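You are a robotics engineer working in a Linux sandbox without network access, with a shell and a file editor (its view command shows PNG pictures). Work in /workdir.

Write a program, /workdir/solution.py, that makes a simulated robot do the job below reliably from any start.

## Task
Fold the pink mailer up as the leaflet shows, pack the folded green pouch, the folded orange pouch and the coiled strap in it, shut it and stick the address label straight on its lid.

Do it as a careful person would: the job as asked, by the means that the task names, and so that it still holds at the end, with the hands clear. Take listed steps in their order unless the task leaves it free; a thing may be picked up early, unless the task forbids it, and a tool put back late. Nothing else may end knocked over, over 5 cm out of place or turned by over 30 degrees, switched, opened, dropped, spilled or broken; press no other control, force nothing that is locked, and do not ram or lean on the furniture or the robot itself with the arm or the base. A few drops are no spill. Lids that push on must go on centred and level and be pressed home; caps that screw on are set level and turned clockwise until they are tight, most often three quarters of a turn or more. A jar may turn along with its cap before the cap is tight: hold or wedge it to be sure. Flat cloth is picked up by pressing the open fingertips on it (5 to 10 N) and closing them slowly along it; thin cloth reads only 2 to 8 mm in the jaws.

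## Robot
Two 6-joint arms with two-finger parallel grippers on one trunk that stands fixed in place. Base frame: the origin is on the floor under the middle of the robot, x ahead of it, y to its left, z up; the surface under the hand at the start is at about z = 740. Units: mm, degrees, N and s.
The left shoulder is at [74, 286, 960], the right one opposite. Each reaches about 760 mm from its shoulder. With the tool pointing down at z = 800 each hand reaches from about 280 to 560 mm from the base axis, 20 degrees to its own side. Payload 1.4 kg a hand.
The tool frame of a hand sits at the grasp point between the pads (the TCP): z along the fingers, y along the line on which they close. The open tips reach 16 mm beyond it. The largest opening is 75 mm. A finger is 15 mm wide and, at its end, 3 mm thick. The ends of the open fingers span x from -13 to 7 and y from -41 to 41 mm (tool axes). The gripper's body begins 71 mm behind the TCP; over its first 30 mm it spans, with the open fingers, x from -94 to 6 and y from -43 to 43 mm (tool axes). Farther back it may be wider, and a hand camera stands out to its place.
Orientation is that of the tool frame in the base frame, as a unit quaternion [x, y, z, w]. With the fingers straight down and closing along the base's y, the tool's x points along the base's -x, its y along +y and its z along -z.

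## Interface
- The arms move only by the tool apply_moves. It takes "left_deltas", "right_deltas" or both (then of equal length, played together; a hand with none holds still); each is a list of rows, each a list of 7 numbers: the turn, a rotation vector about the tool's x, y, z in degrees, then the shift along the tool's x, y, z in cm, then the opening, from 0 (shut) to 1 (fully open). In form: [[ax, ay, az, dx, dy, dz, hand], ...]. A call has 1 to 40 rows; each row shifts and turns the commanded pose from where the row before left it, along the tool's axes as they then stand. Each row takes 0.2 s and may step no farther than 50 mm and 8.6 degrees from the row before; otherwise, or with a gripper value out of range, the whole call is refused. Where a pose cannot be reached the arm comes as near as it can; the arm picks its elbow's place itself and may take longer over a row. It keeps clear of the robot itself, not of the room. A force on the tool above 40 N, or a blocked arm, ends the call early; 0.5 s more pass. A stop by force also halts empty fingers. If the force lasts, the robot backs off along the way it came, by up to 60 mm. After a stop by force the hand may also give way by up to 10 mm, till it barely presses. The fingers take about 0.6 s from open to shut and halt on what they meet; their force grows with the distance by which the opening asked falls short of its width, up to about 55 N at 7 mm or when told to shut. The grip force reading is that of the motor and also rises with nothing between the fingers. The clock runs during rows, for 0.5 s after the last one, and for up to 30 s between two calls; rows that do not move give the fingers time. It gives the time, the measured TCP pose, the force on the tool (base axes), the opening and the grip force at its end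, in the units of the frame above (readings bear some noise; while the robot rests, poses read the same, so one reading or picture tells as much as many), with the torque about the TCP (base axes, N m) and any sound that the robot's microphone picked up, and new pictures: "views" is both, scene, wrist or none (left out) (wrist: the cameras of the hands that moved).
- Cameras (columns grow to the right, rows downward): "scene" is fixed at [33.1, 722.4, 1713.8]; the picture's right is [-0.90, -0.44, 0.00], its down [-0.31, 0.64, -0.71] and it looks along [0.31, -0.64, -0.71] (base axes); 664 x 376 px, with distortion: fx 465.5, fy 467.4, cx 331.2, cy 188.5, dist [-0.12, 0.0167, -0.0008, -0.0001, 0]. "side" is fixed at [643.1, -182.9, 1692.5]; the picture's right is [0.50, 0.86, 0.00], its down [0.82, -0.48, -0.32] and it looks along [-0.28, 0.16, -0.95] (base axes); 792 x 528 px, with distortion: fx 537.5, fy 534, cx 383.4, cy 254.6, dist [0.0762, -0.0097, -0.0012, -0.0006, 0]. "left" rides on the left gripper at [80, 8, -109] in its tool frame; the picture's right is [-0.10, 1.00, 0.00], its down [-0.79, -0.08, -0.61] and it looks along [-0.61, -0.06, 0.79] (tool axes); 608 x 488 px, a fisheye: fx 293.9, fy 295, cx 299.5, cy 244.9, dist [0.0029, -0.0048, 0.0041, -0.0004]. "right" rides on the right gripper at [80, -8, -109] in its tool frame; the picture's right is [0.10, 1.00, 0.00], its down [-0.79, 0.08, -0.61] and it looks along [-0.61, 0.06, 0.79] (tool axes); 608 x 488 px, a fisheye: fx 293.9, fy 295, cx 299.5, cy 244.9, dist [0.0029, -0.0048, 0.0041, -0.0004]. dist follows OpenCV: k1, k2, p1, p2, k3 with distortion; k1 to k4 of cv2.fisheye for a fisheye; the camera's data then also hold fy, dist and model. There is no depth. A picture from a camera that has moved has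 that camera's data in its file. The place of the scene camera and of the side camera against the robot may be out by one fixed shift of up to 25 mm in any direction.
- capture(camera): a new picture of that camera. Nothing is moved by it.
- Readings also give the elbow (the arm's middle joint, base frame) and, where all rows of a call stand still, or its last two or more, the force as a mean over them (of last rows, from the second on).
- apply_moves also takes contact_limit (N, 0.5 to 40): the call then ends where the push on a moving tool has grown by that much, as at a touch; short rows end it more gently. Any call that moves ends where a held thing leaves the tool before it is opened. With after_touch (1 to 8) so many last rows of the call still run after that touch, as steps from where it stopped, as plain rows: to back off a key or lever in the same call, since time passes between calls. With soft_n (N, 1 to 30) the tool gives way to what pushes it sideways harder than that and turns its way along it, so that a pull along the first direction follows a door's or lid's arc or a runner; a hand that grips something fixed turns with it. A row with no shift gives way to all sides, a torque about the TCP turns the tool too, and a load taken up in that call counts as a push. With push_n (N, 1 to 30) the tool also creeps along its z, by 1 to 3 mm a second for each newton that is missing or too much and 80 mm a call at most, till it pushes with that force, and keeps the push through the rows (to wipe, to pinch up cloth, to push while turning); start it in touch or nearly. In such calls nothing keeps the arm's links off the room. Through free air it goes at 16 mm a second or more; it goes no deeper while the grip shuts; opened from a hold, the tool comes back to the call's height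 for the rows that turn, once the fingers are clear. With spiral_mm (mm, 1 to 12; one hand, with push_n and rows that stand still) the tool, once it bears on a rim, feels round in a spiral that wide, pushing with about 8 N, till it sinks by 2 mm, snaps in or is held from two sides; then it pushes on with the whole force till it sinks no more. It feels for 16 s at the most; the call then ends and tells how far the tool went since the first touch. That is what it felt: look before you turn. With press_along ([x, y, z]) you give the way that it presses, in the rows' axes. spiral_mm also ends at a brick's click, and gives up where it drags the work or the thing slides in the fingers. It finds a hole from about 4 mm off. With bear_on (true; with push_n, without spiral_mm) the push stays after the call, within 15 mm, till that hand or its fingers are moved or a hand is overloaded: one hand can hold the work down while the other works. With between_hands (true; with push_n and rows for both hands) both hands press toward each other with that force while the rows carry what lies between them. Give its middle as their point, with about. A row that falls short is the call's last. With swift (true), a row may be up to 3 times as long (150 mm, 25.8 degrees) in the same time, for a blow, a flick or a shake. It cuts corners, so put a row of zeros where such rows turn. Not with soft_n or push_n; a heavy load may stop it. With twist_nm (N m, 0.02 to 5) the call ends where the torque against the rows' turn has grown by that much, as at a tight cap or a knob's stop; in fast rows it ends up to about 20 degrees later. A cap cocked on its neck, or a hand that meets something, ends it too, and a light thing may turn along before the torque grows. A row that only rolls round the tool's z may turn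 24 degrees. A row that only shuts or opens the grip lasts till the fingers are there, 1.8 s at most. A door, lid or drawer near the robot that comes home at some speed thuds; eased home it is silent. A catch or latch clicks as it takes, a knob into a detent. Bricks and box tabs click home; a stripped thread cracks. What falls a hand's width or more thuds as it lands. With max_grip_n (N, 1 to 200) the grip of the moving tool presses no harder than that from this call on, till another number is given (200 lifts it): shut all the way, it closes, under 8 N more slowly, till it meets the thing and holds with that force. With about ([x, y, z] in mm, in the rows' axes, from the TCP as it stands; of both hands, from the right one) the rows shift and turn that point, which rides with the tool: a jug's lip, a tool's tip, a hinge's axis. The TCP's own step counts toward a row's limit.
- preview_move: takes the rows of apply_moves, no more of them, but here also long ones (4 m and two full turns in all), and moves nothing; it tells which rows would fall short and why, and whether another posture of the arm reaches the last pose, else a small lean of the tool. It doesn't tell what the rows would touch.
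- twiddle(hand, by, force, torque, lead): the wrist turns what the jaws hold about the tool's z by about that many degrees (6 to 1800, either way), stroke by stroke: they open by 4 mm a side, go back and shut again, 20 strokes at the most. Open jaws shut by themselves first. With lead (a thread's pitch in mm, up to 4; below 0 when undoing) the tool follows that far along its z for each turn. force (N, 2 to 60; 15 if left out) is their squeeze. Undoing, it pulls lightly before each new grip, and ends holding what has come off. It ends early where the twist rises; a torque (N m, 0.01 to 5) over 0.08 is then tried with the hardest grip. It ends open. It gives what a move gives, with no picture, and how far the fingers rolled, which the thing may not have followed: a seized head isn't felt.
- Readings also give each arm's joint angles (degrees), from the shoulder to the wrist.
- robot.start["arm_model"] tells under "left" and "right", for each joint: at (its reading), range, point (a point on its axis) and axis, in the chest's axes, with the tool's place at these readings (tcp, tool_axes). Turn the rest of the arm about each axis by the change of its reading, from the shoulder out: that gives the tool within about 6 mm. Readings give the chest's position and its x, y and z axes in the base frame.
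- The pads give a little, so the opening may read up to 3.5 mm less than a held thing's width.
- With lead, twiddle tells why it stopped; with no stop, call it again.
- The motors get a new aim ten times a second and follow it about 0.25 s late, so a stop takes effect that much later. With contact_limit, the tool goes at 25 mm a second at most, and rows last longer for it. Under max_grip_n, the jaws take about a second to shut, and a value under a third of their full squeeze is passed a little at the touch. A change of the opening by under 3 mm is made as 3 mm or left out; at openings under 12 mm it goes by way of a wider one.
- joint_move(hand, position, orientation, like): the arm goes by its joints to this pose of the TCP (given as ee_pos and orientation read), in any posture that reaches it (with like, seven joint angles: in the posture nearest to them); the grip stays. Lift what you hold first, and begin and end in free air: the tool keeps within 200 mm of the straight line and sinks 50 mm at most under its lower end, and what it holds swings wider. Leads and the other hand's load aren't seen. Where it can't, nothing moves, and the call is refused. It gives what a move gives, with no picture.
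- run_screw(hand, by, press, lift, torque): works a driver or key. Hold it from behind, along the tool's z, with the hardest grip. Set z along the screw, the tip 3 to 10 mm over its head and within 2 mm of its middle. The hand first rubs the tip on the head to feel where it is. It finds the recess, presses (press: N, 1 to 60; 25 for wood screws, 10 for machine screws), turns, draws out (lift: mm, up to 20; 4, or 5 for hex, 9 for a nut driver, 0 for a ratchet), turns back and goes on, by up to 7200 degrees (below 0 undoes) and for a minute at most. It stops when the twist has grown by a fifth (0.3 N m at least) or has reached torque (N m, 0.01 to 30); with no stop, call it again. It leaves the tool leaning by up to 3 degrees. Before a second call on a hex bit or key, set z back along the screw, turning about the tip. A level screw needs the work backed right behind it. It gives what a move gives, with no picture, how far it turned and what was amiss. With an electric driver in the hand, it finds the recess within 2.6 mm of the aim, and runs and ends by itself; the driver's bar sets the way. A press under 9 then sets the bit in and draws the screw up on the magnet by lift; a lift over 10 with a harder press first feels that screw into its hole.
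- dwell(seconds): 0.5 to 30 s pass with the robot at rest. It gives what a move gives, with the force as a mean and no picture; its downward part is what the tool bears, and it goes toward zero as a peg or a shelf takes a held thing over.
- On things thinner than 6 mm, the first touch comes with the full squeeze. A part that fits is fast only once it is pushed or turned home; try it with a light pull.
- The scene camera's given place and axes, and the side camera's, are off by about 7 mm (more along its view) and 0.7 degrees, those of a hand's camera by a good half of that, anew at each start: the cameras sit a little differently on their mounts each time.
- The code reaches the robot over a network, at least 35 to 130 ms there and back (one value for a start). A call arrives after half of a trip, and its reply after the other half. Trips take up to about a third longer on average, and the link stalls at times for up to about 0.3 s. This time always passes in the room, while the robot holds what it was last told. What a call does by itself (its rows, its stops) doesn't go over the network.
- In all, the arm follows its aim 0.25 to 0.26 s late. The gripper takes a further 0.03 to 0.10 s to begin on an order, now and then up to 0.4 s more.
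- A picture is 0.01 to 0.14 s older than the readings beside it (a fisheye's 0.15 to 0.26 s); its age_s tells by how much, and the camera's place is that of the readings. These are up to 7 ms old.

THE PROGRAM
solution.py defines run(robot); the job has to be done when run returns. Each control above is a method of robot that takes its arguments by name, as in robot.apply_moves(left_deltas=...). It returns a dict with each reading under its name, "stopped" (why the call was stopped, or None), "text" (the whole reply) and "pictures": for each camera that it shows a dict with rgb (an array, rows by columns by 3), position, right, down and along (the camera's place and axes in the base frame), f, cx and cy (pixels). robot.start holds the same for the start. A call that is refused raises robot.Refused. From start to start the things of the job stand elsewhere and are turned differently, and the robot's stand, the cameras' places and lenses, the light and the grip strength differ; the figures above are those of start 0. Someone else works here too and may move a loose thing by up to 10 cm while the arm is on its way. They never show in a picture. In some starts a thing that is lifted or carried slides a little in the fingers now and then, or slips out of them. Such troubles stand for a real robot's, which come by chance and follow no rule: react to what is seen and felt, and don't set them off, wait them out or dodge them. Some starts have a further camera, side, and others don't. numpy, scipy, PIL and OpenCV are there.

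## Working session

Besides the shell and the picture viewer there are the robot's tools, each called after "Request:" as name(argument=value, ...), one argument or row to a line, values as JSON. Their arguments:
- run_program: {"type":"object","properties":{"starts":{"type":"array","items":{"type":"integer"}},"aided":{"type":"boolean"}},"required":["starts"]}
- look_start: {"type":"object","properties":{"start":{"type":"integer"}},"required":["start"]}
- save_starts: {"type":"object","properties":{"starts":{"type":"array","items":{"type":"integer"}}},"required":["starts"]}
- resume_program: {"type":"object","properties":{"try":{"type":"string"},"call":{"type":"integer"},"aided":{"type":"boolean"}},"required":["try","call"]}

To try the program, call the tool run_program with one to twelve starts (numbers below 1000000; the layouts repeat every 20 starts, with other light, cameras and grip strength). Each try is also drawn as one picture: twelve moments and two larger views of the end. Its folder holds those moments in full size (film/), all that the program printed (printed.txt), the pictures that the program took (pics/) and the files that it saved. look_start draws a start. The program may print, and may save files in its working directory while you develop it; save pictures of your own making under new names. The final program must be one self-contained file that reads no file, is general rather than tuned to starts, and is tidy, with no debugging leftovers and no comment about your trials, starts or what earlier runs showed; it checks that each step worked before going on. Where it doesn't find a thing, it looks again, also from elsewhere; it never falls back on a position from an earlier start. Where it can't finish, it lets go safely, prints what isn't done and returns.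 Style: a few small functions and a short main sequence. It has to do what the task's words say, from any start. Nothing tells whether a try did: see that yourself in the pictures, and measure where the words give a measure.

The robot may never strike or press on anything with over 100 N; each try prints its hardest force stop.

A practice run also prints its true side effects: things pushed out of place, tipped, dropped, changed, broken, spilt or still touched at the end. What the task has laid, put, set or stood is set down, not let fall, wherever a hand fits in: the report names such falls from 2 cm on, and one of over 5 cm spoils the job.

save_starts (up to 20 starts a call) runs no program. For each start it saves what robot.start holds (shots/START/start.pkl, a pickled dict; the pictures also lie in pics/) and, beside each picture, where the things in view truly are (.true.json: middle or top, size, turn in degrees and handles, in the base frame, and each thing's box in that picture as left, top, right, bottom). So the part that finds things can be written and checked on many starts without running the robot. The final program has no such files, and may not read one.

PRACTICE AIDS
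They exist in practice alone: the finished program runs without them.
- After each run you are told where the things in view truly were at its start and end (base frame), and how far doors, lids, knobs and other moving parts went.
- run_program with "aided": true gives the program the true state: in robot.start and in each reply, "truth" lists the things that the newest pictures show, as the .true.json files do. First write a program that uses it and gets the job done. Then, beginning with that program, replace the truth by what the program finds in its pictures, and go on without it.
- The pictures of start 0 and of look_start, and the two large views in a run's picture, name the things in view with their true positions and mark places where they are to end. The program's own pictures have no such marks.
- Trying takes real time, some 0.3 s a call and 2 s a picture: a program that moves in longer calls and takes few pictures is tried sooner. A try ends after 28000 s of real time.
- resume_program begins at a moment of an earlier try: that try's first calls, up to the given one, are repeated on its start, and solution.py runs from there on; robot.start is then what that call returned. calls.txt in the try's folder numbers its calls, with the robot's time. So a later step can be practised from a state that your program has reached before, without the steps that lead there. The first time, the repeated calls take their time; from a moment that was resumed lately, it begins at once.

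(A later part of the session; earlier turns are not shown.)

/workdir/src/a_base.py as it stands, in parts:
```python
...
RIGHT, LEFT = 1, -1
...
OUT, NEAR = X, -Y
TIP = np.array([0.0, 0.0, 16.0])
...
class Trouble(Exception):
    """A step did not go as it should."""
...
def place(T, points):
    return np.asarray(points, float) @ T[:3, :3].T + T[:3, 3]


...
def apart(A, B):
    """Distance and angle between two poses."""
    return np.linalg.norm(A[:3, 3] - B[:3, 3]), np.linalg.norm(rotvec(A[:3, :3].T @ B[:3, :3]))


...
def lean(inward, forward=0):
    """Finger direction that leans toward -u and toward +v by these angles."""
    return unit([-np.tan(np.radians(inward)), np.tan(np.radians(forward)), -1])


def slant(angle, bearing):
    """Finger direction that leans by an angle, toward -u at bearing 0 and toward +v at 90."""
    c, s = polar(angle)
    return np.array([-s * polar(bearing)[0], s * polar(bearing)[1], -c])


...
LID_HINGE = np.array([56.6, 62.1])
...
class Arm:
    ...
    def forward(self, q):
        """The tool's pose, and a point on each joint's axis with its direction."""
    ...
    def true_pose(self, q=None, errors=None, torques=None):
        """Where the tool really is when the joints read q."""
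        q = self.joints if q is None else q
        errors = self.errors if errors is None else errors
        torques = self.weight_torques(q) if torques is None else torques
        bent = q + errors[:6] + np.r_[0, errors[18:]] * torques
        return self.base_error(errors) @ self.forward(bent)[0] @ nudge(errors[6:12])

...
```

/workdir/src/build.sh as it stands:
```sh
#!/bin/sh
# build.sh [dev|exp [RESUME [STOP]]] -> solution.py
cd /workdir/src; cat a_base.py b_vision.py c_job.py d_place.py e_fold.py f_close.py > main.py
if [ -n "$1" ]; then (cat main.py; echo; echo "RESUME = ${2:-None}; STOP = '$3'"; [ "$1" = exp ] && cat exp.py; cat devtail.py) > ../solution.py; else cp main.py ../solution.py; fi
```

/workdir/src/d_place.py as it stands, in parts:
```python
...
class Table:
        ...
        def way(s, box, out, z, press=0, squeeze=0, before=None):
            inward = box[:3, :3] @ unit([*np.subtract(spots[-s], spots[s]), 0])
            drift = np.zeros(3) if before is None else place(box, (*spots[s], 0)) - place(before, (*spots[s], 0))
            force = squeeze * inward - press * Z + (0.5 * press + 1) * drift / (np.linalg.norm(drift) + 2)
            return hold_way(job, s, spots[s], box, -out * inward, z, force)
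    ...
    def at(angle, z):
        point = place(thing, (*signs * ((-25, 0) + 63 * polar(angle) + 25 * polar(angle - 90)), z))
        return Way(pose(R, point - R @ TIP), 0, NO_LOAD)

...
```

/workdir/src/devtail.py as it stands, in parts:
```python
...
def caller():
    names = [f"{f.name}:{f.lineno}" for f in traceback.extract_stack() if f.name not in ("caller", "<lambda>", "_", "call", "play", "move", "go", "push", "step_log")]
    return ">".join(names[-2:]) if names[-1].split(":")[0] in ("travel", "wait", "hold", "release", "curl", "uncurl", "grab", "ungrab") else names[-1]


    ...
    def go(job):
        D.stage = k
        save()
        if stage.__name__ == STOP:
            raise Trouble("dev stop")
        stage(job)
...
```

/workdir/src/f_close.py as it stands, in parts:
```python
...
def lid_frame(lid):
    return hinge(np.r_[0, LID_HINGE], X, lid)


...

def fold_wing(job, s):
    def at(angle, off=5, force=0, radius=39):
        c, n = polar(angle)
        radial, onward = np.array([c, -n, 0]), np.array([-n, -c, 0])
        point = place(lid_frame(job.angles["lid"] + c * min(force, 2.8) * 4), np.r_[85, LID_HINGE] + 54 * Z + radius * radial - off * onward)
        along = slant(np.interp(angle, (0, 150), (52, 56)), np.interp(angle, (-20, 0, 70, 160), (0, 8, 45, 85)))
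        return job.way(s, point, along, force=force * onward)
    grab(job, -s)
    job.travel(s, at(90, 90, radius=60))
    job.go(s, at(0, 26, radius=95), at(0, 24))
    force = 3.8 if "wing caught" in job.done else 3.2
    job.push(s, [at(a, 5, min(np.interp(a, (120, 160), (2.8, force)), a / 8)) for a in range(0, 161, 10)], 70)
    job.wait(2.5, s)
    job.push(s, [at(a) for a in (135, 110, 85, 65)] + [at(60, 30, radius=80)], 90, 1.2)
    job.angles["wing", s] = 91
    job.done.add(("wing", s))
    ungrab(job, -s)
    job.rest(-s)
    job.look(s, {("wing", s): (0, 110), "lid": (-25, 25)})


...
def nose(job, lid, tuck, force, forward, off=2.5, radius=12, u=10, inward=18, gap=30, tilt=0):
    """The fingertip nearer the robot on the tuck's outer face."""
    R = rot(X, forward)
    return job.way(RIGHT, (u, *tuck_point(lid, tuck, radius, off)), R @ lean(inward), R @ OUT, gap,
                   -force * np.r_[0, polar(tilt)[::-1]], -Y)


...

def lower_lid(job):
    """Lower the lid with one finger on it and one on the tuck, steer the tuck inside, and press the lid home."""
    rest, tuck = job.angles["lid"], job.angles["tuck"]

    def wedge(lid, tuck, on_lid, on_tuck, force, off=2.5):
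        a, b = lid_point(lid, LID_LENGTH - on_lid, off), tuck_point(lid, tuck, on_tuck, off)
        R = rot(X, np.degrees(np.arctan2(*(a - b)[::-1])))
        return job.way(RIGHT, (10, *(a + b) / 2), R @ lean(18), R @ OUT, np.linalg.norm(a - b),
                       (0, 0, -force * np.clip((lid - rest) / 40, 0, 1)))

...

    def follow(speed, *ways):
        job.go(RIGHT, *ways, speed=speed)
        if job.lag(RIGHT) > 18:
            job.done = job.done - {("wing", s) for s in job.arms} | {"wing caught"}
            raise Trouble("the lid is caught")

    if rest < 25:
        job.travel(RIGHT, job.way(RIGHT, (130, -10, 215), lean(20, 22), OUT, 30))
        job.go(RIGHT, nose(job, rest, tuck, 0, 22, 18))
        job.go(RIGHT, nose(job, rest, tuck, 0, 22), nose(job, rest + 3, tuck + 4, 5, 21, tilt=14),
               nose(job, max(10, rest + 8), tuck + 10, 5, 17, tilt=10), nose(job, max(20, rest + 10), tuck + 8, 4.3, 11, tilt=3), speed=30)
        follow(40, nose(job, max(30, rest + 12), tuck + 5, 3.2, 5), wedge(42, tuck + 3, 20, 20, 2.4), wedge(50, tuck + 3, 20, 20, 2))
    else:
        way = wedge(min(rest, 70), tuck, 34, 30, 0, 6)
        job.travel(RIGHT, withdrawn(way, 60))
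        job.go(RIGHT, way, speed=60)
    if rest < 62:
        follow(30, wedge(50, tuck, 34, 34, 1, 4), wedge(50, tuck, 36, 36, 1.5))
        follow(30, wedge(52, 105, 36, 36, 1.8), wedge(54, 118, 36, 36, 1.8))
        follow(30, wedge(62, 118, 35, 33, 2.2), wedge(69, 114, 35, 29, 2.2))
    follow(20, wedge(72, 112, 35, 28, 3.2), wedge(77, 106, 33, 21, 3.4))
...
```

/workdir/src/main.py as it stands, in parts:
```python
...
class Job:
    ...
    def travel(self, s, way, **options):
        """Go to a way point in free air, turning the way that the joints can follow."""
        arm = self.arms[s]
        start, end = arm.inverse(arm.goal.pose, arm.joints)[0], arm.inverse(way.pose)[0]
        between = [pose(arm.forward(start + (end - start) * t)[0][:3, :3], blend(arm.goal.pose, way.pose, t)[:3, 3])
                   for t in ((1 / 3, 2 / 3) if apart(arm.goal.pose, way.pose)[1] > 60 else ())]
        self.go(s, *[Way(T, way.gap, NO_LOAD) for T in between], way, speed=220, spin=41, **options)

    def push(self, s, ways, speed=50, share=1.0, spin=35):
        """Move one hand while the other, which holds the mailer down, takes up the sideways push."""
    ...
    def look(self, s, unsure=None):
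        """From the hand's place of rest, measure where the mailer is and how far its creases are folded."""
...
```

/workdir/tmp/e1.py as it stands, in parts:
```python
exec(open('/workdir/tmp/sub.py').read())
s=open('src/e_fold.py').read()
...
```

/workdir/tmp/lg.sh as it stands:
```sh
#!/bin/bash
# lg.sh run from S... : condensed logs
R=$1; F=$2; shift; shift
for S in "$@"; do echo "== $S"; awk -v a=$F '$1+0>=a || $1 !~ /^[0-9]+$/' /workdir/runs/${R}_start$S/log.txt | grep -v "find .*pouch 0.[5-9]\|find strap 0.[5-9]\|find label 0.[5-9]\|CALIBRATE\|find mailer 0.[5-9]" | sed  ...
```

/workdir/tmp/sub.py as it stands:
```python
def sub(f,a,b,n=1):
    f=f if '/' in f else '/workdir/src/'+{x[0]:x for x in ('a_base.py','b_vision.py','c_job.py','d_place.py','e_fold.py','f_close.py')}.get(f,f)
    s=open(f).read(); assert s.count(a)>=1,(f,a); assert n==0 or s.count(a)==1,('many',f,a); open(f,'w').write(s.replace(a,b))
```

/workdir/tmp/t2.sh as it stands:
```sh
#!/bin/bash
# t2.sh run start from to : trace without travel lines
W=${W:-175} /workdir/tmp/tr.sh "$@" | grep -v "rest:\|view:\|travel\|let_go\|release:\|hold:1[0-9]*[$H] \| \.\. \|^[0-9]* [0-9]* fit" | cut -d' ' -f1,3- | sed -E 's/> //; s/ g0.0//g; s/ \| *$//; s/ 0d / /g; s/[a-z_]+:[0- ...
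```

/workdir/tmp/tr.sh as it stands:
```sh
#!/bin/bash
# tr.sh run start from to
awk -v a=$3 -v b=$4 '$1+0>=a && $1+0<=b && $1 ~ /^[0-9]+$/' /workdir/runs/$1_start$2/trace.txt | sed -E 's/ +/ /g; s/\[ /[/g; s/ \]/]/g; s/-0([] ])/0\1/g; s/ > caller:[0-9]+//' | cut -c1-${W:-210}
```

```bash
cd /workdir && W=170 bash tmp/lg.sh 088 535 0; grep "lower_lid\|fold_wing.*wing=" runs/088_start0/trace.txt | sed -E 's/ +/ /g; s/^ ?([0-9]+) [0-9]+ > /\1 /; s/\| [lr] \[-?(5|6)[0-9] -[56][^|]*//; s/lower_lid:([0-9]+)>follow:[0-9]+/L\1/' | cut -c1-160
```

```text
== 0
535 878 FOLD_WING -1 -> (416,-141,-93) err(4,-12,-1) lid=-3 tuck=83 Rtop=90[84] Rwing=94[83] Ltop=90[84] Linn=90[96] Lwing=91
549 906 FOLD_WING 1 -> (419,-142,-93) err(6,-10,-2) tuck=78[84] Rwing=90[83]
563 934 LOWER_LID
567 942 TROUBLE the lid is caught
576 949 look (408,-144,-95) err(7,-11,-0) lid=15 tuck=85 Rwing=105[83] Lwing=95[91]
576 949 FOLD_WING -1 -> (409,-143,-96) err(6,-12,-0) lid=8 Rwing=103[83] Lwing=90
590 977 FOLD_WING 1 -> (414,-141,-95) err(3,-9,-1) lid=6 Rwing=90[83]
604 1005 LOWER_LID
608 1013 TROUBLE the lid is caught
618 1020 look (402,-150,-100) err(8,-7,-2) lid=15 tuck=82[86] Rwing=104[83]
618 1020 FOLD_WING -1 -> (407,-147,-99) err(6,-11,-0) lid=5 tuck=83 Rwing=101[83] Lwing=90[73]
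632 1048 FOLD_WING 1 -> (412,-145,-98) err(5,-8,-1) lid=4 tuck=86 Rwing=95[83]
647 1076 LOWER_LID
651 1084 TROUBLE the lid is caught
661 1092 look (395,-157,-103) err(12,-7,-2) lid=9[6] tuck=83[86] Rwing=99[83] Lwing=91[76]
661 1092 FOLD_WING -1 -> (395,-155,-103) err(6,-11,-0) lid=1 Rwing=94[83] Lwing=90
675 1119 FOLD_WING 1 -> (398,-158,-102) err(10,-10,0) lid=-2 tuck=77 Rwing=110[88]
689 1148 DRAG -> (424,-154,-91) err(5,-10,-2) tuck=69[75]
699 1160 LOWER_LID
707 1174 .. follow:1849 ['stopped in row 4 (right hand): the held thing left the tool']
716 1187 look (413,-152,-92) err(4,-11,-1) lid=89 tuck=90 Rwing=110[89]
716 1187 STICK_LABEL -> (412,-152,-92) err(6,-11,-1)
753 1255 END cpu 5 (412,-152,-92) err(6,-11,-1)

542 fold_wing:1763 | r [ 58 -58 44] e[ 2 -1 2] 1d F[ 1 3 12] g2.5 | l [-72 66 130] e[-22 15 11] 5d F[-9 -4 0] g0.0 | Lwing=113 front=89 lid=-14 tuck=87 box=(430
543 fold_wing:1764>wait:768 | l [-71 66 130] e[-21 15 11] 5d F[-5 -2 1] g0.0 | Lwing=112 box=(430, -139, -94, 0)
544 fold_wing:1765 | r [ 59 -56 44] e[3 1 2] 1d F[ 1 -0 14] g2.5 | l [-149 3 117] e[ 2 -2 -2] 0d F[ 1 1 -1] g0.0 | Lwing=91 box=(430, -138, -93, 0)
556 fold_wing:1763 | r [ 73 62 132] e[23 10 13] 6d F[ 7 -3 -1] g0.0 | Rwing=108 lid=-12 tuck=84 box=(431, -135, -90, 0)
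558 fold_wing:1765 | r [151 3 118] e[ 0 -2 -1] 1d F[-1 0 0] g0.0 | Rwing=83 box=(430, -135, -90, 0)
564 lower_lid:1855>travel:744 | r [132 -9 216] e[2 1 1] 1d F[1 1 1] g29.6 | 
565 lower_lid:1856 | r [ 13 62 199] e[ 3 -3 2] 0d F[ 1 -2 -1] g29.6 | 
566 lower_lid:1857 | r [ 14 23 168] e[4 2 0] 1d F[-0 -1 2] g29.8 | tuck=99 lid=6 back=91
583 fold_wing:1763 | r [ 58 -59 42] e[ 2 -2 -0] 2d F[ 4 4 14] g2.6 | l [-83 54 121] e[-33 19 7] 7d F[-6 -1 0] g0.0 | Lwing=103 lid=-2 tuck=100 box=(424, -141, -
585 fold_wing:1765 | r [ 58 -57 42] e[ 2 -0 -0] 1d F[ 2 -1 12] g2.6 | l [-151 -10 100] e[-0 -1 -1] 0d F[ 0 0 -0] g0.0 | Lwing=91 box=(422, -140, -96, 0)
597 fold_wing:1763 | r [ 77 54 127] e[27 13 11] 7d F[ 9 -4 2] g0.0 | Rwing=103 lid=-4 box=(426, -136, -92, 1)
599 fold_wing:1765 | r [150 -4 106] e[-1 0 -2] 0d F[-1 -2 1] g0.0 | front=91 Rwing=83 box=(423, -137, -94, 0)
605 lower_lid:1855>travel:744 | r [130 -9 214] e[ 0 1 -1] 0d F[0 3 1] g30.4 | 
606 lower_lid:1856 | r [ 11 46 192] e[ 1 -0 -3] 0d F[ 2 -3 -1] g30.4 | 
607 lower_lid:1857 | r [ 11 18 164] e[ 1 -4 -2] 1d F[-1 -1 4] g30.4 | tuck=100 lid=21 back=91
625 fold_wing:1763 | r [ 57 -56 42] e[1 1 0] 2d F[ 4 3 14] g2.6 | l [-83 54 124] e[-33 20 10] 7d F[-9 -3 -0] g0.0 | Lwing=103 front=89 lid=-3 tuck=88 box=(422, 
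627 fold_wing:1765 | r [ 57 -54 42] e[ 1 2 -0] 1d F[ 0 0 13] g2.5 | l [-150 -10 97] e[ 1 -0 -3] 1d F[0 1 0] g0.0 | Lwing=73 box=(419, -141, -101, 0)
639 fold_wing:1763 | r [ 75 56 128] e[25 12 11] 7d F[ 8 -2 -0] g0.0 | Rwing=104 lid=-5 tuck=87 box=(424, -140, -95, 1)
641 fold_wing:1765 | r [150 -2 109] e[-1 0 -2] 0d F[-1 -2 1] g0.0 | Rwing=83 box=(423, -140, -96, 0)
648 lower_lid:1855>travel:744 | r [129 -9 215] e[-1 1 -0] 0d F[0 3 1] g29.8 | 
649 lower_lid:1856 | r [ 11 49 195] e[ 1 -2 -0] 0d F[ 2 -4 -1] g29.8 | 
650 lower_lid:1857 | r [ 12 18 163] e[ 2 -4 -3] 1d F[ 1 -2 3] g29.8 | tuck=105 lid=19 back=91
668 fold_wing:1763 | r [ 57 -60 41] e[ 1 -3 -1] 2d F[ 1 2 12] g2.6 | l [-79 58 128] e[-29 18 12] 6d F[-10 -5 -0] g0.0 | Lwing=105 front=89 lid=-8 box=(410, -154
670 fold_wing:1765 | r [ 57 -57 41] e[ 1 -1 -1] 1d F[ 1 -0 13] g2.6 | l [-149 -5 106] e[ 2 1 -1] 0d F[ 1 1 -2] g0.0 | front=90 Lwing=91 back=90 box=(408, -152, 
682 fold_wing:1763 | r [ 47 57 134] e[-3 10 15] 4d F[ 2 -2 -1] g0.0 | Rwing=150 lid=-13 tuck=75 back=87 box=(410, -151, -101, 0)
684 fold_wing:1765 | r [150 -1 113] e[-1 -2 -2] 1d F[ 0 1 -3] g0.0 | front=90 Rwing=88 back=89
700 lower_lid:1855>travel:744 | r [131 -10 214] e[ 1 0 -1] 0d F[1 3 1] g30.4 | 
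701 lower_lid:1856 | r [ 11 64 198] e[ 1 0 -0] 0d F[ 2 -2 -1] g30.4 | 
702 lower_lid:1857 | r [ 13 19 161] e[ 3 -3 -8] 1d F[-0 1 2] g30.5 | tuck=107 lid=10 back=91
711 lower_lid:1872 | r [ 11 -46 62] e[ 1 2 -5] 1d F[-0 1 16] g50.0 | tuck=88
712 lower_lid:1873>wait:768 | r [ 11 -46 62] e[ 1 2 -5] 1d F[-1 -0 14] g50.0 | 
713 lower_lid:1874 | r [ 12 -51 133] e[ 2 -3 -6] 2d F[ 1 -2 -2] g50.2 | 
```

```bash
cd /workdir && sed -i 's/"grab", "ungrab") else/"grab", "ungrab", "follow") else/' src/devtail.py; W=170 bash tmp/t2.sh 087 8 519 548; W=170 bash tmp/t2.sh 088 0 699 716
```

```text
521 look (413,-63,-93) err(10,-3,-1) lid=-1 tuck=85[89]
521 LOWER_LID
523 lower_lid:1856 | r [13 62 196] e[3 0 -1] F[-1 3 1] g30.4
524 lower_lid:1857 | r [14 28 168] e[4 7 2] 3d F[0 -2 5] g30.6 | tuck=103 lid=4 back=91
525 follow:1849 | r [16 -28 123] e[6 -2 3] 1d F[-1 2 3] g33.1 | tuck=89 lid=56 box=(442, -52, -88, 0)
526 follow:1849 | r [12 -25 111] e[2 2 1] 1d F[2 -2 2] g55.4 | tuck=88 lid=59 box=(448, -52, -87, 0)
527 follow:1849 | r [12 -19 97] e[2 2 -3] F[-1 2 3] g41.6 | lid=62 box=(445, -53, -88, 0)
528 follow:1849 | r [12 -24 83] e[2 6 1] 1d F[1 1 2] g38.7 | lid=70 box=(443, -53, -89, 0)
529 follow:1849 | r [13 -33 71] e[3 2 -3] 1d F[2 -1 2] g38.7 | tuck=80 lid=78 box=(438, -54, -90, 0)
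530 follow:1849 | r [14 -43 78] e[4 3 -3] 1d F[1 -1 2] g50.4 | tuck=78 lid=80 box=(433, -55, -91, 0)
531 follow:1849 | r [13 -44 71] e[3 4 5] 1d F[1 -3 7] g50.3 | tuck=64 front=91 lid=85
532 lower_lid:1872 | r [14 -44 68] e[4 4 1] 1d F[1 -1 16] g50.2 | tuck=50 lid=86
533 wait:768 | r [14 -44 68] e[4 4 1] 1d F[1 0 15] g50.3 | tuck=47 lid=87
534 lower_lid:1874 | r [16 -47 133] e[6 1 -6] 1d F[2 -3 -2] g50.4 | tuck=71 lid=53 box=(430, -55, -92, 0)
537 look (424,-64,-93) err(9,-6,-1) lid=54 tuck=68
537 LOWER_LID
539 lower_lid:1863 | r [12 -30 114] e[2 1 0] F[0 1 1] g60.2
540 follow:1849 | r [12 -30 114] e[2 -1 -1] F[1 -1 0] g63.2
541 follow:1849 | r [12 -22 96] e[2 -2 -3] 1d F[-1 1 0] g41.1 | tuck=97 lid=61 box=(443, -55, -90, 0)
542 follow:1849 | r [11 -28 82] e[1 2 0] F[0 0 1] g38.4 | tuck=93 lid=70 box=(444, -55, -90, 0)
543 follow:1849 | r [13 -33 72] e[3 2 -2] 1d F[-1 0 1] g38.4 | tuck=85 lid=78 box=(443, -55, -91, 0)
544 follow:1849 | r [14 -43 78] e[4 3 -4] 1d F[2 -3 1] g50.4 | tuck=81 lid=80 box=(438, -57, -91, 0)
545 follow:1849 | r [13 -44 72] e[3 5 5] 1d F[1 -2 8] g50.3 | tuck=66 lid=85
546 lower_lid:1872 | r [13 -45 68] e[3 3 1] 1d F[-1 -1 16] g50.2 | tuck=52 lid=86
547 wait:768 | r [14 -45 68] e[4 3 1] 1d F[0 0 14] g50.3 | tuck=49
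548 lower_lid:1874 | r [13 -49 133] e[3 -1 -6] 1d F[1 0 -2] g50.4 | tuck=71 lid=54 box=(437, -57, -92, 0)
699 look (424,-154,-91) err(5,-10,-2) tuck=69[75]
699 LOWER_LID
701 lower_lid:1856 | r [11 64 198] e[1 0 0] F[2 -2 -1] g30.4
702 lower_lid:1857 | r [13 19 161] e[3 -3 -8] 1d F[0 1 2] g30.5 | tuck=107 lid=10 back=91
703 follow:1849 | r [11 -21 126] e[1 7 3] 1d F[0 3 4] g33.8 | tuck=101 lid=42 box=(432, -148, -90, 0)
704 follow:1849 | r [10 -21 121] e[0 8 6] 2d F[1 0 3] g60.6 | tuck=93 lid=36
705 follow:1849 | r [11 -23 100] e[1 -2 1] 1d F[0 1 3] g40.6 | tuck=128 lid=47 box=(428, -148, -90, 0)
706 follow:1849 | r [10 -27 87] e[0 3 5] 1d F[-1 -1 6] g39.0 | tuck=131 lid=56 box=(427, -148, -90, 0)
707 .. follow:1849 ['stopped in row 4 (right hand): the held thing left the tool; the commanded pose is now the measured one']
707 follow:1849 | r [11 -28 81] e[1 7 7] 2d F[0 0 2] g36.2 | tuck=132 lid=65 box=(430, -147, -90, 0)
708 follow:1849 | r [10 -32 75] e[0 3 1] 1d F[0 -3 4] g36.7 | l [-170 -31 187] e[0 0 -3] F[1 0 0] g74.9 | tuck=130 lid=70
709 follow:1849 | r [11 -45 77] e[1 1 -4] 1d F[0 -2 1] g50.2 | lid=77 tuck=101 Rwing=89 box=(424, -148, -91, 0)
710 follow:1849 | r [11 -45 64] e[1 3 -3] 1d F[0 1 4] g50.2 | lid=91 tuck=89 front=89
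711 lower_lid:1872 | r [11 -46 62] e[1 2 -5] 1d F[0 1 16] g50.0 | tuck=88
712 wait:768 | r [11 -46 62] e[1 2 -5] 1d F[-1 0 14] g50.0
713 lower_lid:1874 | r [12 -51 133] e[2 -3 -6] 2d F[1 -2 -2] g50.2
716 look (413,-152,-92) err(4,-11,-1) lid=89 tuck=90 Rwing=110[89]
716 STICK_LABEL
```

```bash
cd /workdir && cat > tmp/ed.py <<'E'
exec(open('tmp/sub.py').read())
sub('f','''        job.travel(RIGHT, job.way(RIGHT, (130, -10, 215), lean(20, 22), OUT, 30))
        job.go(RIGHT, nose(job, rest, tuck, 0, 22, 18))
        job.go(RIGHT, nose(job, rest, tuck, 0, 22), nose(job, rest + 3, tuck + 4, 5, 21, tilt=14),
               nose(job, max(10, rest + 8), tuck + 10, 5, 17, tilt=10), nose(job, max(20, rest + 10), tuck + 8, 4.3, 11, tilt=3), speed=30)
        follow(40, nose(job, max(30, rest + 12), tuck + 5, 3.2, 5), wedge(42, tuck + 3, 20, 20, 2.4), wedge(50, tuck + 3, 20, 20, 2))
''','''        tip_lid(job)
        follow(40, nose(job, max(30, rest + 12), tuck + 5, 3.2, 5), wedge(42, tuck + 3, 20, 20, 2.4), wedge(50, tuck + 3, 20, 20, 2))
        expected = job.box
        job.angles.update(lid=42, tuck=105)
        with contextlib.suppress(Trouble):
            job.look(LEFT, {"lid": (20, 70), "tuck": (80, 130)})
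        if apart(expected, job.box)[0] < 14:
            job.box = expected
''')
sub('f','''def lower_lid(job):''','''def tip_lid(job):
    """Press on the tuck, farther out if need be, till the upright lid starts to come forward."""
    lid, tuck = job.angles["lid"], job.angles["tuck"]
    job.travel(RIGHT, job.way(RIGHT, (130, -10, 215), lean(20, 22), OUT, 30))
    for radius in (13.5, 20, 26):
        job.go(RIGHT, nose(job, lid, tuck, 0, 22, 18, radius))
        job.go(RIGHT, nose(job, lid, tuck, 0, 22, radius=radius), *[
            nose(job, angle, tuck + bend, force, forward, radius=radius, tilt=tilt) for angle, bend, force, forward, tilt in (
                (lid + 3, 4, 5, 21, 14), (max(10, lid + 8), 10, 5, 17, 10), (max(20, lid + 10), 8, 4.3, 11, 3))], speed=30)
        if (place(job.arms[RIGHT].true_pose(), TIP) - place(job.arms[RIGHT].goal.pose, TIP)) @ (X + Z) < 3:
            return
        job.go(RIGHT, nose(job, lid + 6, tuck, 0, 20, 8, radius), speed=30)
    raise Trouble("the lid does not come forward")


def lower_lid(job):''')
sub('f','''        point = place(lid_frame(job.angles["lid"] + c * min(force, 2.8) * 4), np.r_[85, LID_HINGE] + 54 * Z + radius * radial - off * onward)
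        along = slant(np.interp(angle, (0, 150), (52, 56)), np.interp(angle, (-20, 0, 70, 160), (0, 8, 45, 85)))
        return job.way(s, point, along, force=force * onward)
''','''        point = np.r_[85, LID_HINGE] + (54 - 12 * again) * Z + (radius - 3 * again) * radial - off * onward
        along = slant(np.interp(angle, (0, 150), (52, 56)) + 11 * again, np.interp(angle, (-20, 0, 70, 160), (0, 8, 45, 85)))
        return job.way(s, place(lid_frame(job.angles["lid"] + c * min(force, 2.8) * 4), point), along, force=force * onward)

    again = "wing caught" in job.done
''')
sub('f','''    force = 3.8 if "wing caught" in job.done else 3.2
    job.push(s, [at(a, 5, min(np.interp(a, (120, 160), (2.8, force)), a / 8)) for a in range(0, 161, 10)], 70)
''','''    job.push(s, [at(a, 5, min(np.interp(a, (120, 160), (2.8, 3.3 + 0.7 * again)), a / 8)) for a in range(0, 161, 10)], 70)
''')
sub('f','def fold_wing(job, s):\n','def fold_wing(job, s):\n    """Fold a wing far over; a second time lower and harder, since the tuck is folded by then."""\n')
E
python tmp/ed.py; head -14 src/a_base.py
```

```text
"""Fold the pink mailer, pack the pouches and the strap in it, shut it and label it.

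Lengths are mm, angles degrees, forces N. The mailer's frame has its origin under the middle
of the base, u along the front wall to the right, v toward the lid and z up. Way points are
written for the right hand (side 1) and mirrored for the left one (side -1).
"""
import itertools
import re
from collections import namedtuple

import cv2
import numpy as np

TABLE = 740.0
```

```bash
cd /workdir && sed -i 's/^import itertools$/import contextlib\nimport itertools/' src/a_base.py && sh src/build.sh dev && tail -1 runs/087_start8/calls.txt
```

```text
587 991.3 s joint_move
```

Request:
resume_program(
  try="087_start8",
  call=521,
  aided=true,
)

```text
start 8: the program ran to its end; ended at 999 s after 63 calls; force stops 0; side effects: none; picture: runs/089_start8/film.png
truly, at the start (base frame, mm): pink mailer middle [270.0, 82.0, 741.0], turned -106.0 degrees; folded green pouch middle [364.0, -282.0, 749.0], turned 103.0 degrees; pink mailer inside top [274.0, 81.0, 743.0], turned -106.0 degrees; folded orange pouch middle [226.0, -296.0, 749.0], turned 157.0 degrees; coiled strap middle [231.0, -198.0, 749.0], turned -46.0 degrees; address label middle [428.0, 273.0, 815.0], turned -83.0 degrees; pink mailer back wall middle [354.0, 59.0, 741.0], turned to -0.0 degrees (shut 90.0, open 0.0); pink mailer left back ear middle [385.0, 172.0, 741.0], turned to 0.0 degrees (shut 90.0, open 0.0); pink mailer left outer wall middle [305.0, 204.0, 741.0], turned to -0.0 degrees (shut 90.0, open 0.0); pink mailer front wall middle [187.0, 106.0, 741.0], turned to 0.0 degrees (shut 90.0, open 0.0); pink mailer lid middle [436.0, 36.0, 741.0], turned to -0.0 degrees (shut 90.0, open 0.0); pink mailer left wall top middle [314.0, 237.0, 741.0], turned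 to 0.0 degrees (shut 90.0, open 0.0); pink mailer right back ear middle [321.0, -54.0, 741.0], turned to 0.0 degrees (shut 90.0, open 0.0); pink mailer left lid wing middle [466.0, 138.0, 741.0], turned to 0.0 degrees (shut 90.0, open 0.0); pink mailer left front ear middle [220.0, 219.0, 741.0], turned to -0.0 degrees (shut 90.0, open 0.0); pink mailer right outer wall middle [236.0, -39.0, 741.0], turned to -0.0 degrees (shut 90.0, open 0.0)
truly, at the end (base frame, mm): pink mailer middle [407.0, -55.0, 741.0], turned -93.0 degrees; folded green pouch middle [417.0, -39.0, 752.0], turned -92.0 degrees; pink mailer inside top [411.0, -55.0, 743.0], turned -93.0 degrees; folded orange pouch middle [414.0, -33.0, 770.0], turned -92.0 degrees; address label middle [401.0, -81.0, 802.0], turned -93.0 degrees; pink mailer right wall top middle [402.0, -148.0, 803.0], turned to 85.6 degrees (shut 90.0, open 0.0); pink mailer left wall top middle [412.0, 37.0, 803.0], turned to 85.8 degrees (shut 90.0, open 0.0); pink mailer right outer wall middle [402.0, -151.0, 772.0], turned to 89.6 degrees (shut 90.0, open 0.0); pink mailer right lid wing middle [403.0, -140.0, 778.0], turned to 89.7 degrees (shut 90.0, open 0.0); pink mailer left outer wall middle [413.0, 41.0, 772.0], turned to 89.6 degrees (shut 90.0, open 0.0); pink mailer right inner wall middle [402.0, -144.0, 773.0], turned to 93.7 degrees (shut 90.0, open 0.0); pink mailer right front ear middle [370.0, -146.0, 771.0], turned to 89.5 degrees (shut 90.0, open 0.0); pink mailer left lid wing middle [413.0, 28.0, 778.0], turned to 92.3 degrees (shut 90.0, open 0.0); pink mailer left inner wall middle [412.0, 34.0, 773.0], turned to 93.5 degrees (shut 90.0, open 0.0); pink mailer right back ear middle [433.0,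 -149.0, 770.0], turned to 89.5 degrees (shut 90.0, open 0.0); pink mailer lid middle [408.0, -55.0, 800.0], turned to 91.2 degrees (shut 90.0, open 0.0)
truly, parts that move: pink mailer back wall turns from 90 (shut) to 0 (open) degrees: -0 at the start, -0 to 91.3 on the way, 91.1 at the end; pink mailer left back ear turns from 90 (shut) to 0 (open) degrees: 0 at the start, 0 to 0 on the way, 0 at the end; pink mailer left outer wall turns from 90 (shut) to 0 (open) degrees: -0 at the start, -0 to 89.6 on the way, 89.6 at the end; pink mailer front wall turns from 90 (shut) to 0 (open) degrees: 0 at the start, 0 to 90.1 on the way, 89.3 at the end; pink mailer lid turns from 90 (shut) to 0 (open) degrees: -0 at the start, -16.3 to 91.3 on the way, 91.2 at the end; pink mailer left wall top turns from 90 (shut) to 0 (open) degrees: 0 at the start, 0 to 85.8 on the way, 85.8 at the end; pink mailer right back ear turns from 90 (shut) to 0 (open) degrees: 0 at the start, 0 to 90.2 on the way, 89.5 at the end; pink mailer left lid wing turns from 90 (shut) to 0 (open) degrees: 0 at the start, 0 to 163.2 on the way, 92.3 at the end
The mailer is folded, packed, shut and labelled.
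```

Request:
resume_program(
  try="088_start0",
  call=563,
  aided=true,
)

```text
start 0: the program ran to its end; ended at 1106 s after 98 calls; force stops 0; side effects: none; picture: runs/090_start0/film.png
truly, at the start (base frame, mm): pink mailer middle [322.0, 18.0, 741.0], turned -101.0 degrees; folded green pouch middle [537.0, -334.0, 749.0], turned -61.0 degrees; pink mailer inside top [326.0, 17.0, 743.0], turned -101.0 degrees; folded orange pouch middle [294.0, -346.0, 749.0], turned -180.0 degrees; coiled strap middle [521.0, -231.0, 749.0], turned 83.0 degrees; address label middle [503.0, 215.0, 815.0], turned -86.0 degrees; pink mailer front wall middle [237.0, 35.0, 741.0], turned to 0.0 degrees (shut 90.0, open 0.0); pink mailer right inner wall middle [284.0, -172.0, 741.0], turned to 0.0 degrees (shut 90.0, open 0.0); pink mailer right wall top middle [291.0, -139.0, 741.0], turned to 0.0 degrees (shut 90.0, open 0.0); pink mailer left front ear middle [260.0, 150.0, 741.0], turned to -0.0 degrees (shut 90.0, open 0.0); pink mailer left outer wall middle [346.0, 142.0, 741.0], turned to -0.0 degrees (shut 90.0, open 0.0); pink mailer right outer wall middle [297.0, -106.0, 741.0], turned to -0.0 degrees (shut 90.0, open 0.0); pink mailer right back ear middle [383.0, -114.0, 741.0], turned to 0.0 degrees (shut 90.0, open 0.0); pink mailer right front ear middle [215.0, -81.0, 741.0], turned to -0.0 degrees (shut 90.0, open 0.0); pink mailer back wall middle [407.0, 1.0, 741.0], turned to -0.0 degrees (shut 90.0, open 0.0); pink mailer left wall top middle [353.0, 175.0, 741.0], turned to 0.0 degrees (shut 90.0, open 0.0)
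truly, at the end (base frame, mm): address label middle [406.0, -165.0, 802.0], turned -90.0 degrees; pink mailer left wall top middle [422.0, -50.0, 803.0], turned to 83.5 degrees (shut 90.0, open 0.0); pink mailer right wall top middle [404.0, -235.0, 803.0], turned to 84.5 degrees (shut 90.0, open 0.0); pink mailer right outer wall middle [404.0, -238.0, 772.0], turned to 89.6 degrees (shut 90.0, open 0.0); pink mailer left outer wall middle [423.0, -47.0, 772.0], turned to 89.6 degrees (shut 90.0, open 0.0); pink mailer right lid wing middle [405.0, -227.0, 778.0], turned to 89.0 degrees (shut 90.0, open 0.0); pink mailer left lid wing middle [422.0, -59.0, 778.0], turned to 90.9 degrees (shut 90.0, open 0.0); pink mailer left inner wall middle [422.0, -54.0, 773.0], turned to 95.8 degrees (shut 90.0, open 0.0); pink mailer right inner wall middle [404.0, -231.0, 773.0], turned to 94.8 degrees (shut 90.0, open 0.0); pink mailer right front ear middle [372.0, -232.0, 771.0], turned to 89.5 degrees (shut 90.0, open 0.0); pink mailer lid middle [413.0, -143.0, 800.0], turned to 91.2 degrees (shut 90.0, open 0.0); pink mailer front wall middle [356.0, -137.0, 772.0], turned to 89.2 degrees (shut 90.0, open 0.0); pink mailer tuck flap middle [359.0, -137.0, 771.0], turned to 88.4 degrees (shut 90.0, open 0.0); pink mailer back wall middle [469.0, -148.0, 772.0], turned to 91.2 degrees (shut 90.0, open 0.0); label feeder middle [546.0, 218.0, 777.0], turned -86.0 degrees; mailer leaflet middle [787.0, -68.0, 873.0], turned -92.0 degrees
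truly, parts that move: pink mailer front wall turns from 90 (shut) to 0 (open) degrees: 0 at the start, 0 to 90 on the way, 89.2 at the end; pink mailer right inner wall turns from 90 (shut) to 0 (open) degrees: 0 at the start, 0 to 94.9 on the way, 94.8 at the end; pink mailer right wall top turns from 90 (shut) to 0 (open) degrees: 0 at the start, 0 to 84.5 on the way, 84.5 at the end; pink mailer left front ear turns from 90 (shut) to 0 (open) degrees: -0 at the start, -0 to 89.5 on the way, 89.5 at the end; pink mailer left outer wall turns from 90 (shut) to 0 (open) degrees: -0 at the start, -0 to 89.6 on the way, 89.6 at the end; pink mailer right outer wall turns from 90 (shut) to 0 (open) degrees: -0 at the start, -0 to 89.6 on the way, 89.6 at the end; pink mailer right back ear turns from 90 (shut) to 0 (open) degrees: 0 at the start, 0 to 0 on the way, 0 at the end; pink mailer right front ear turns from 90 (shut) to 0 (open) degrees: -0 at the start, -0 to 89.5 on the way, 89.5 at the end
shut the lid: the lid is caught
The mailer is folded, packed, shut and labelled.
```

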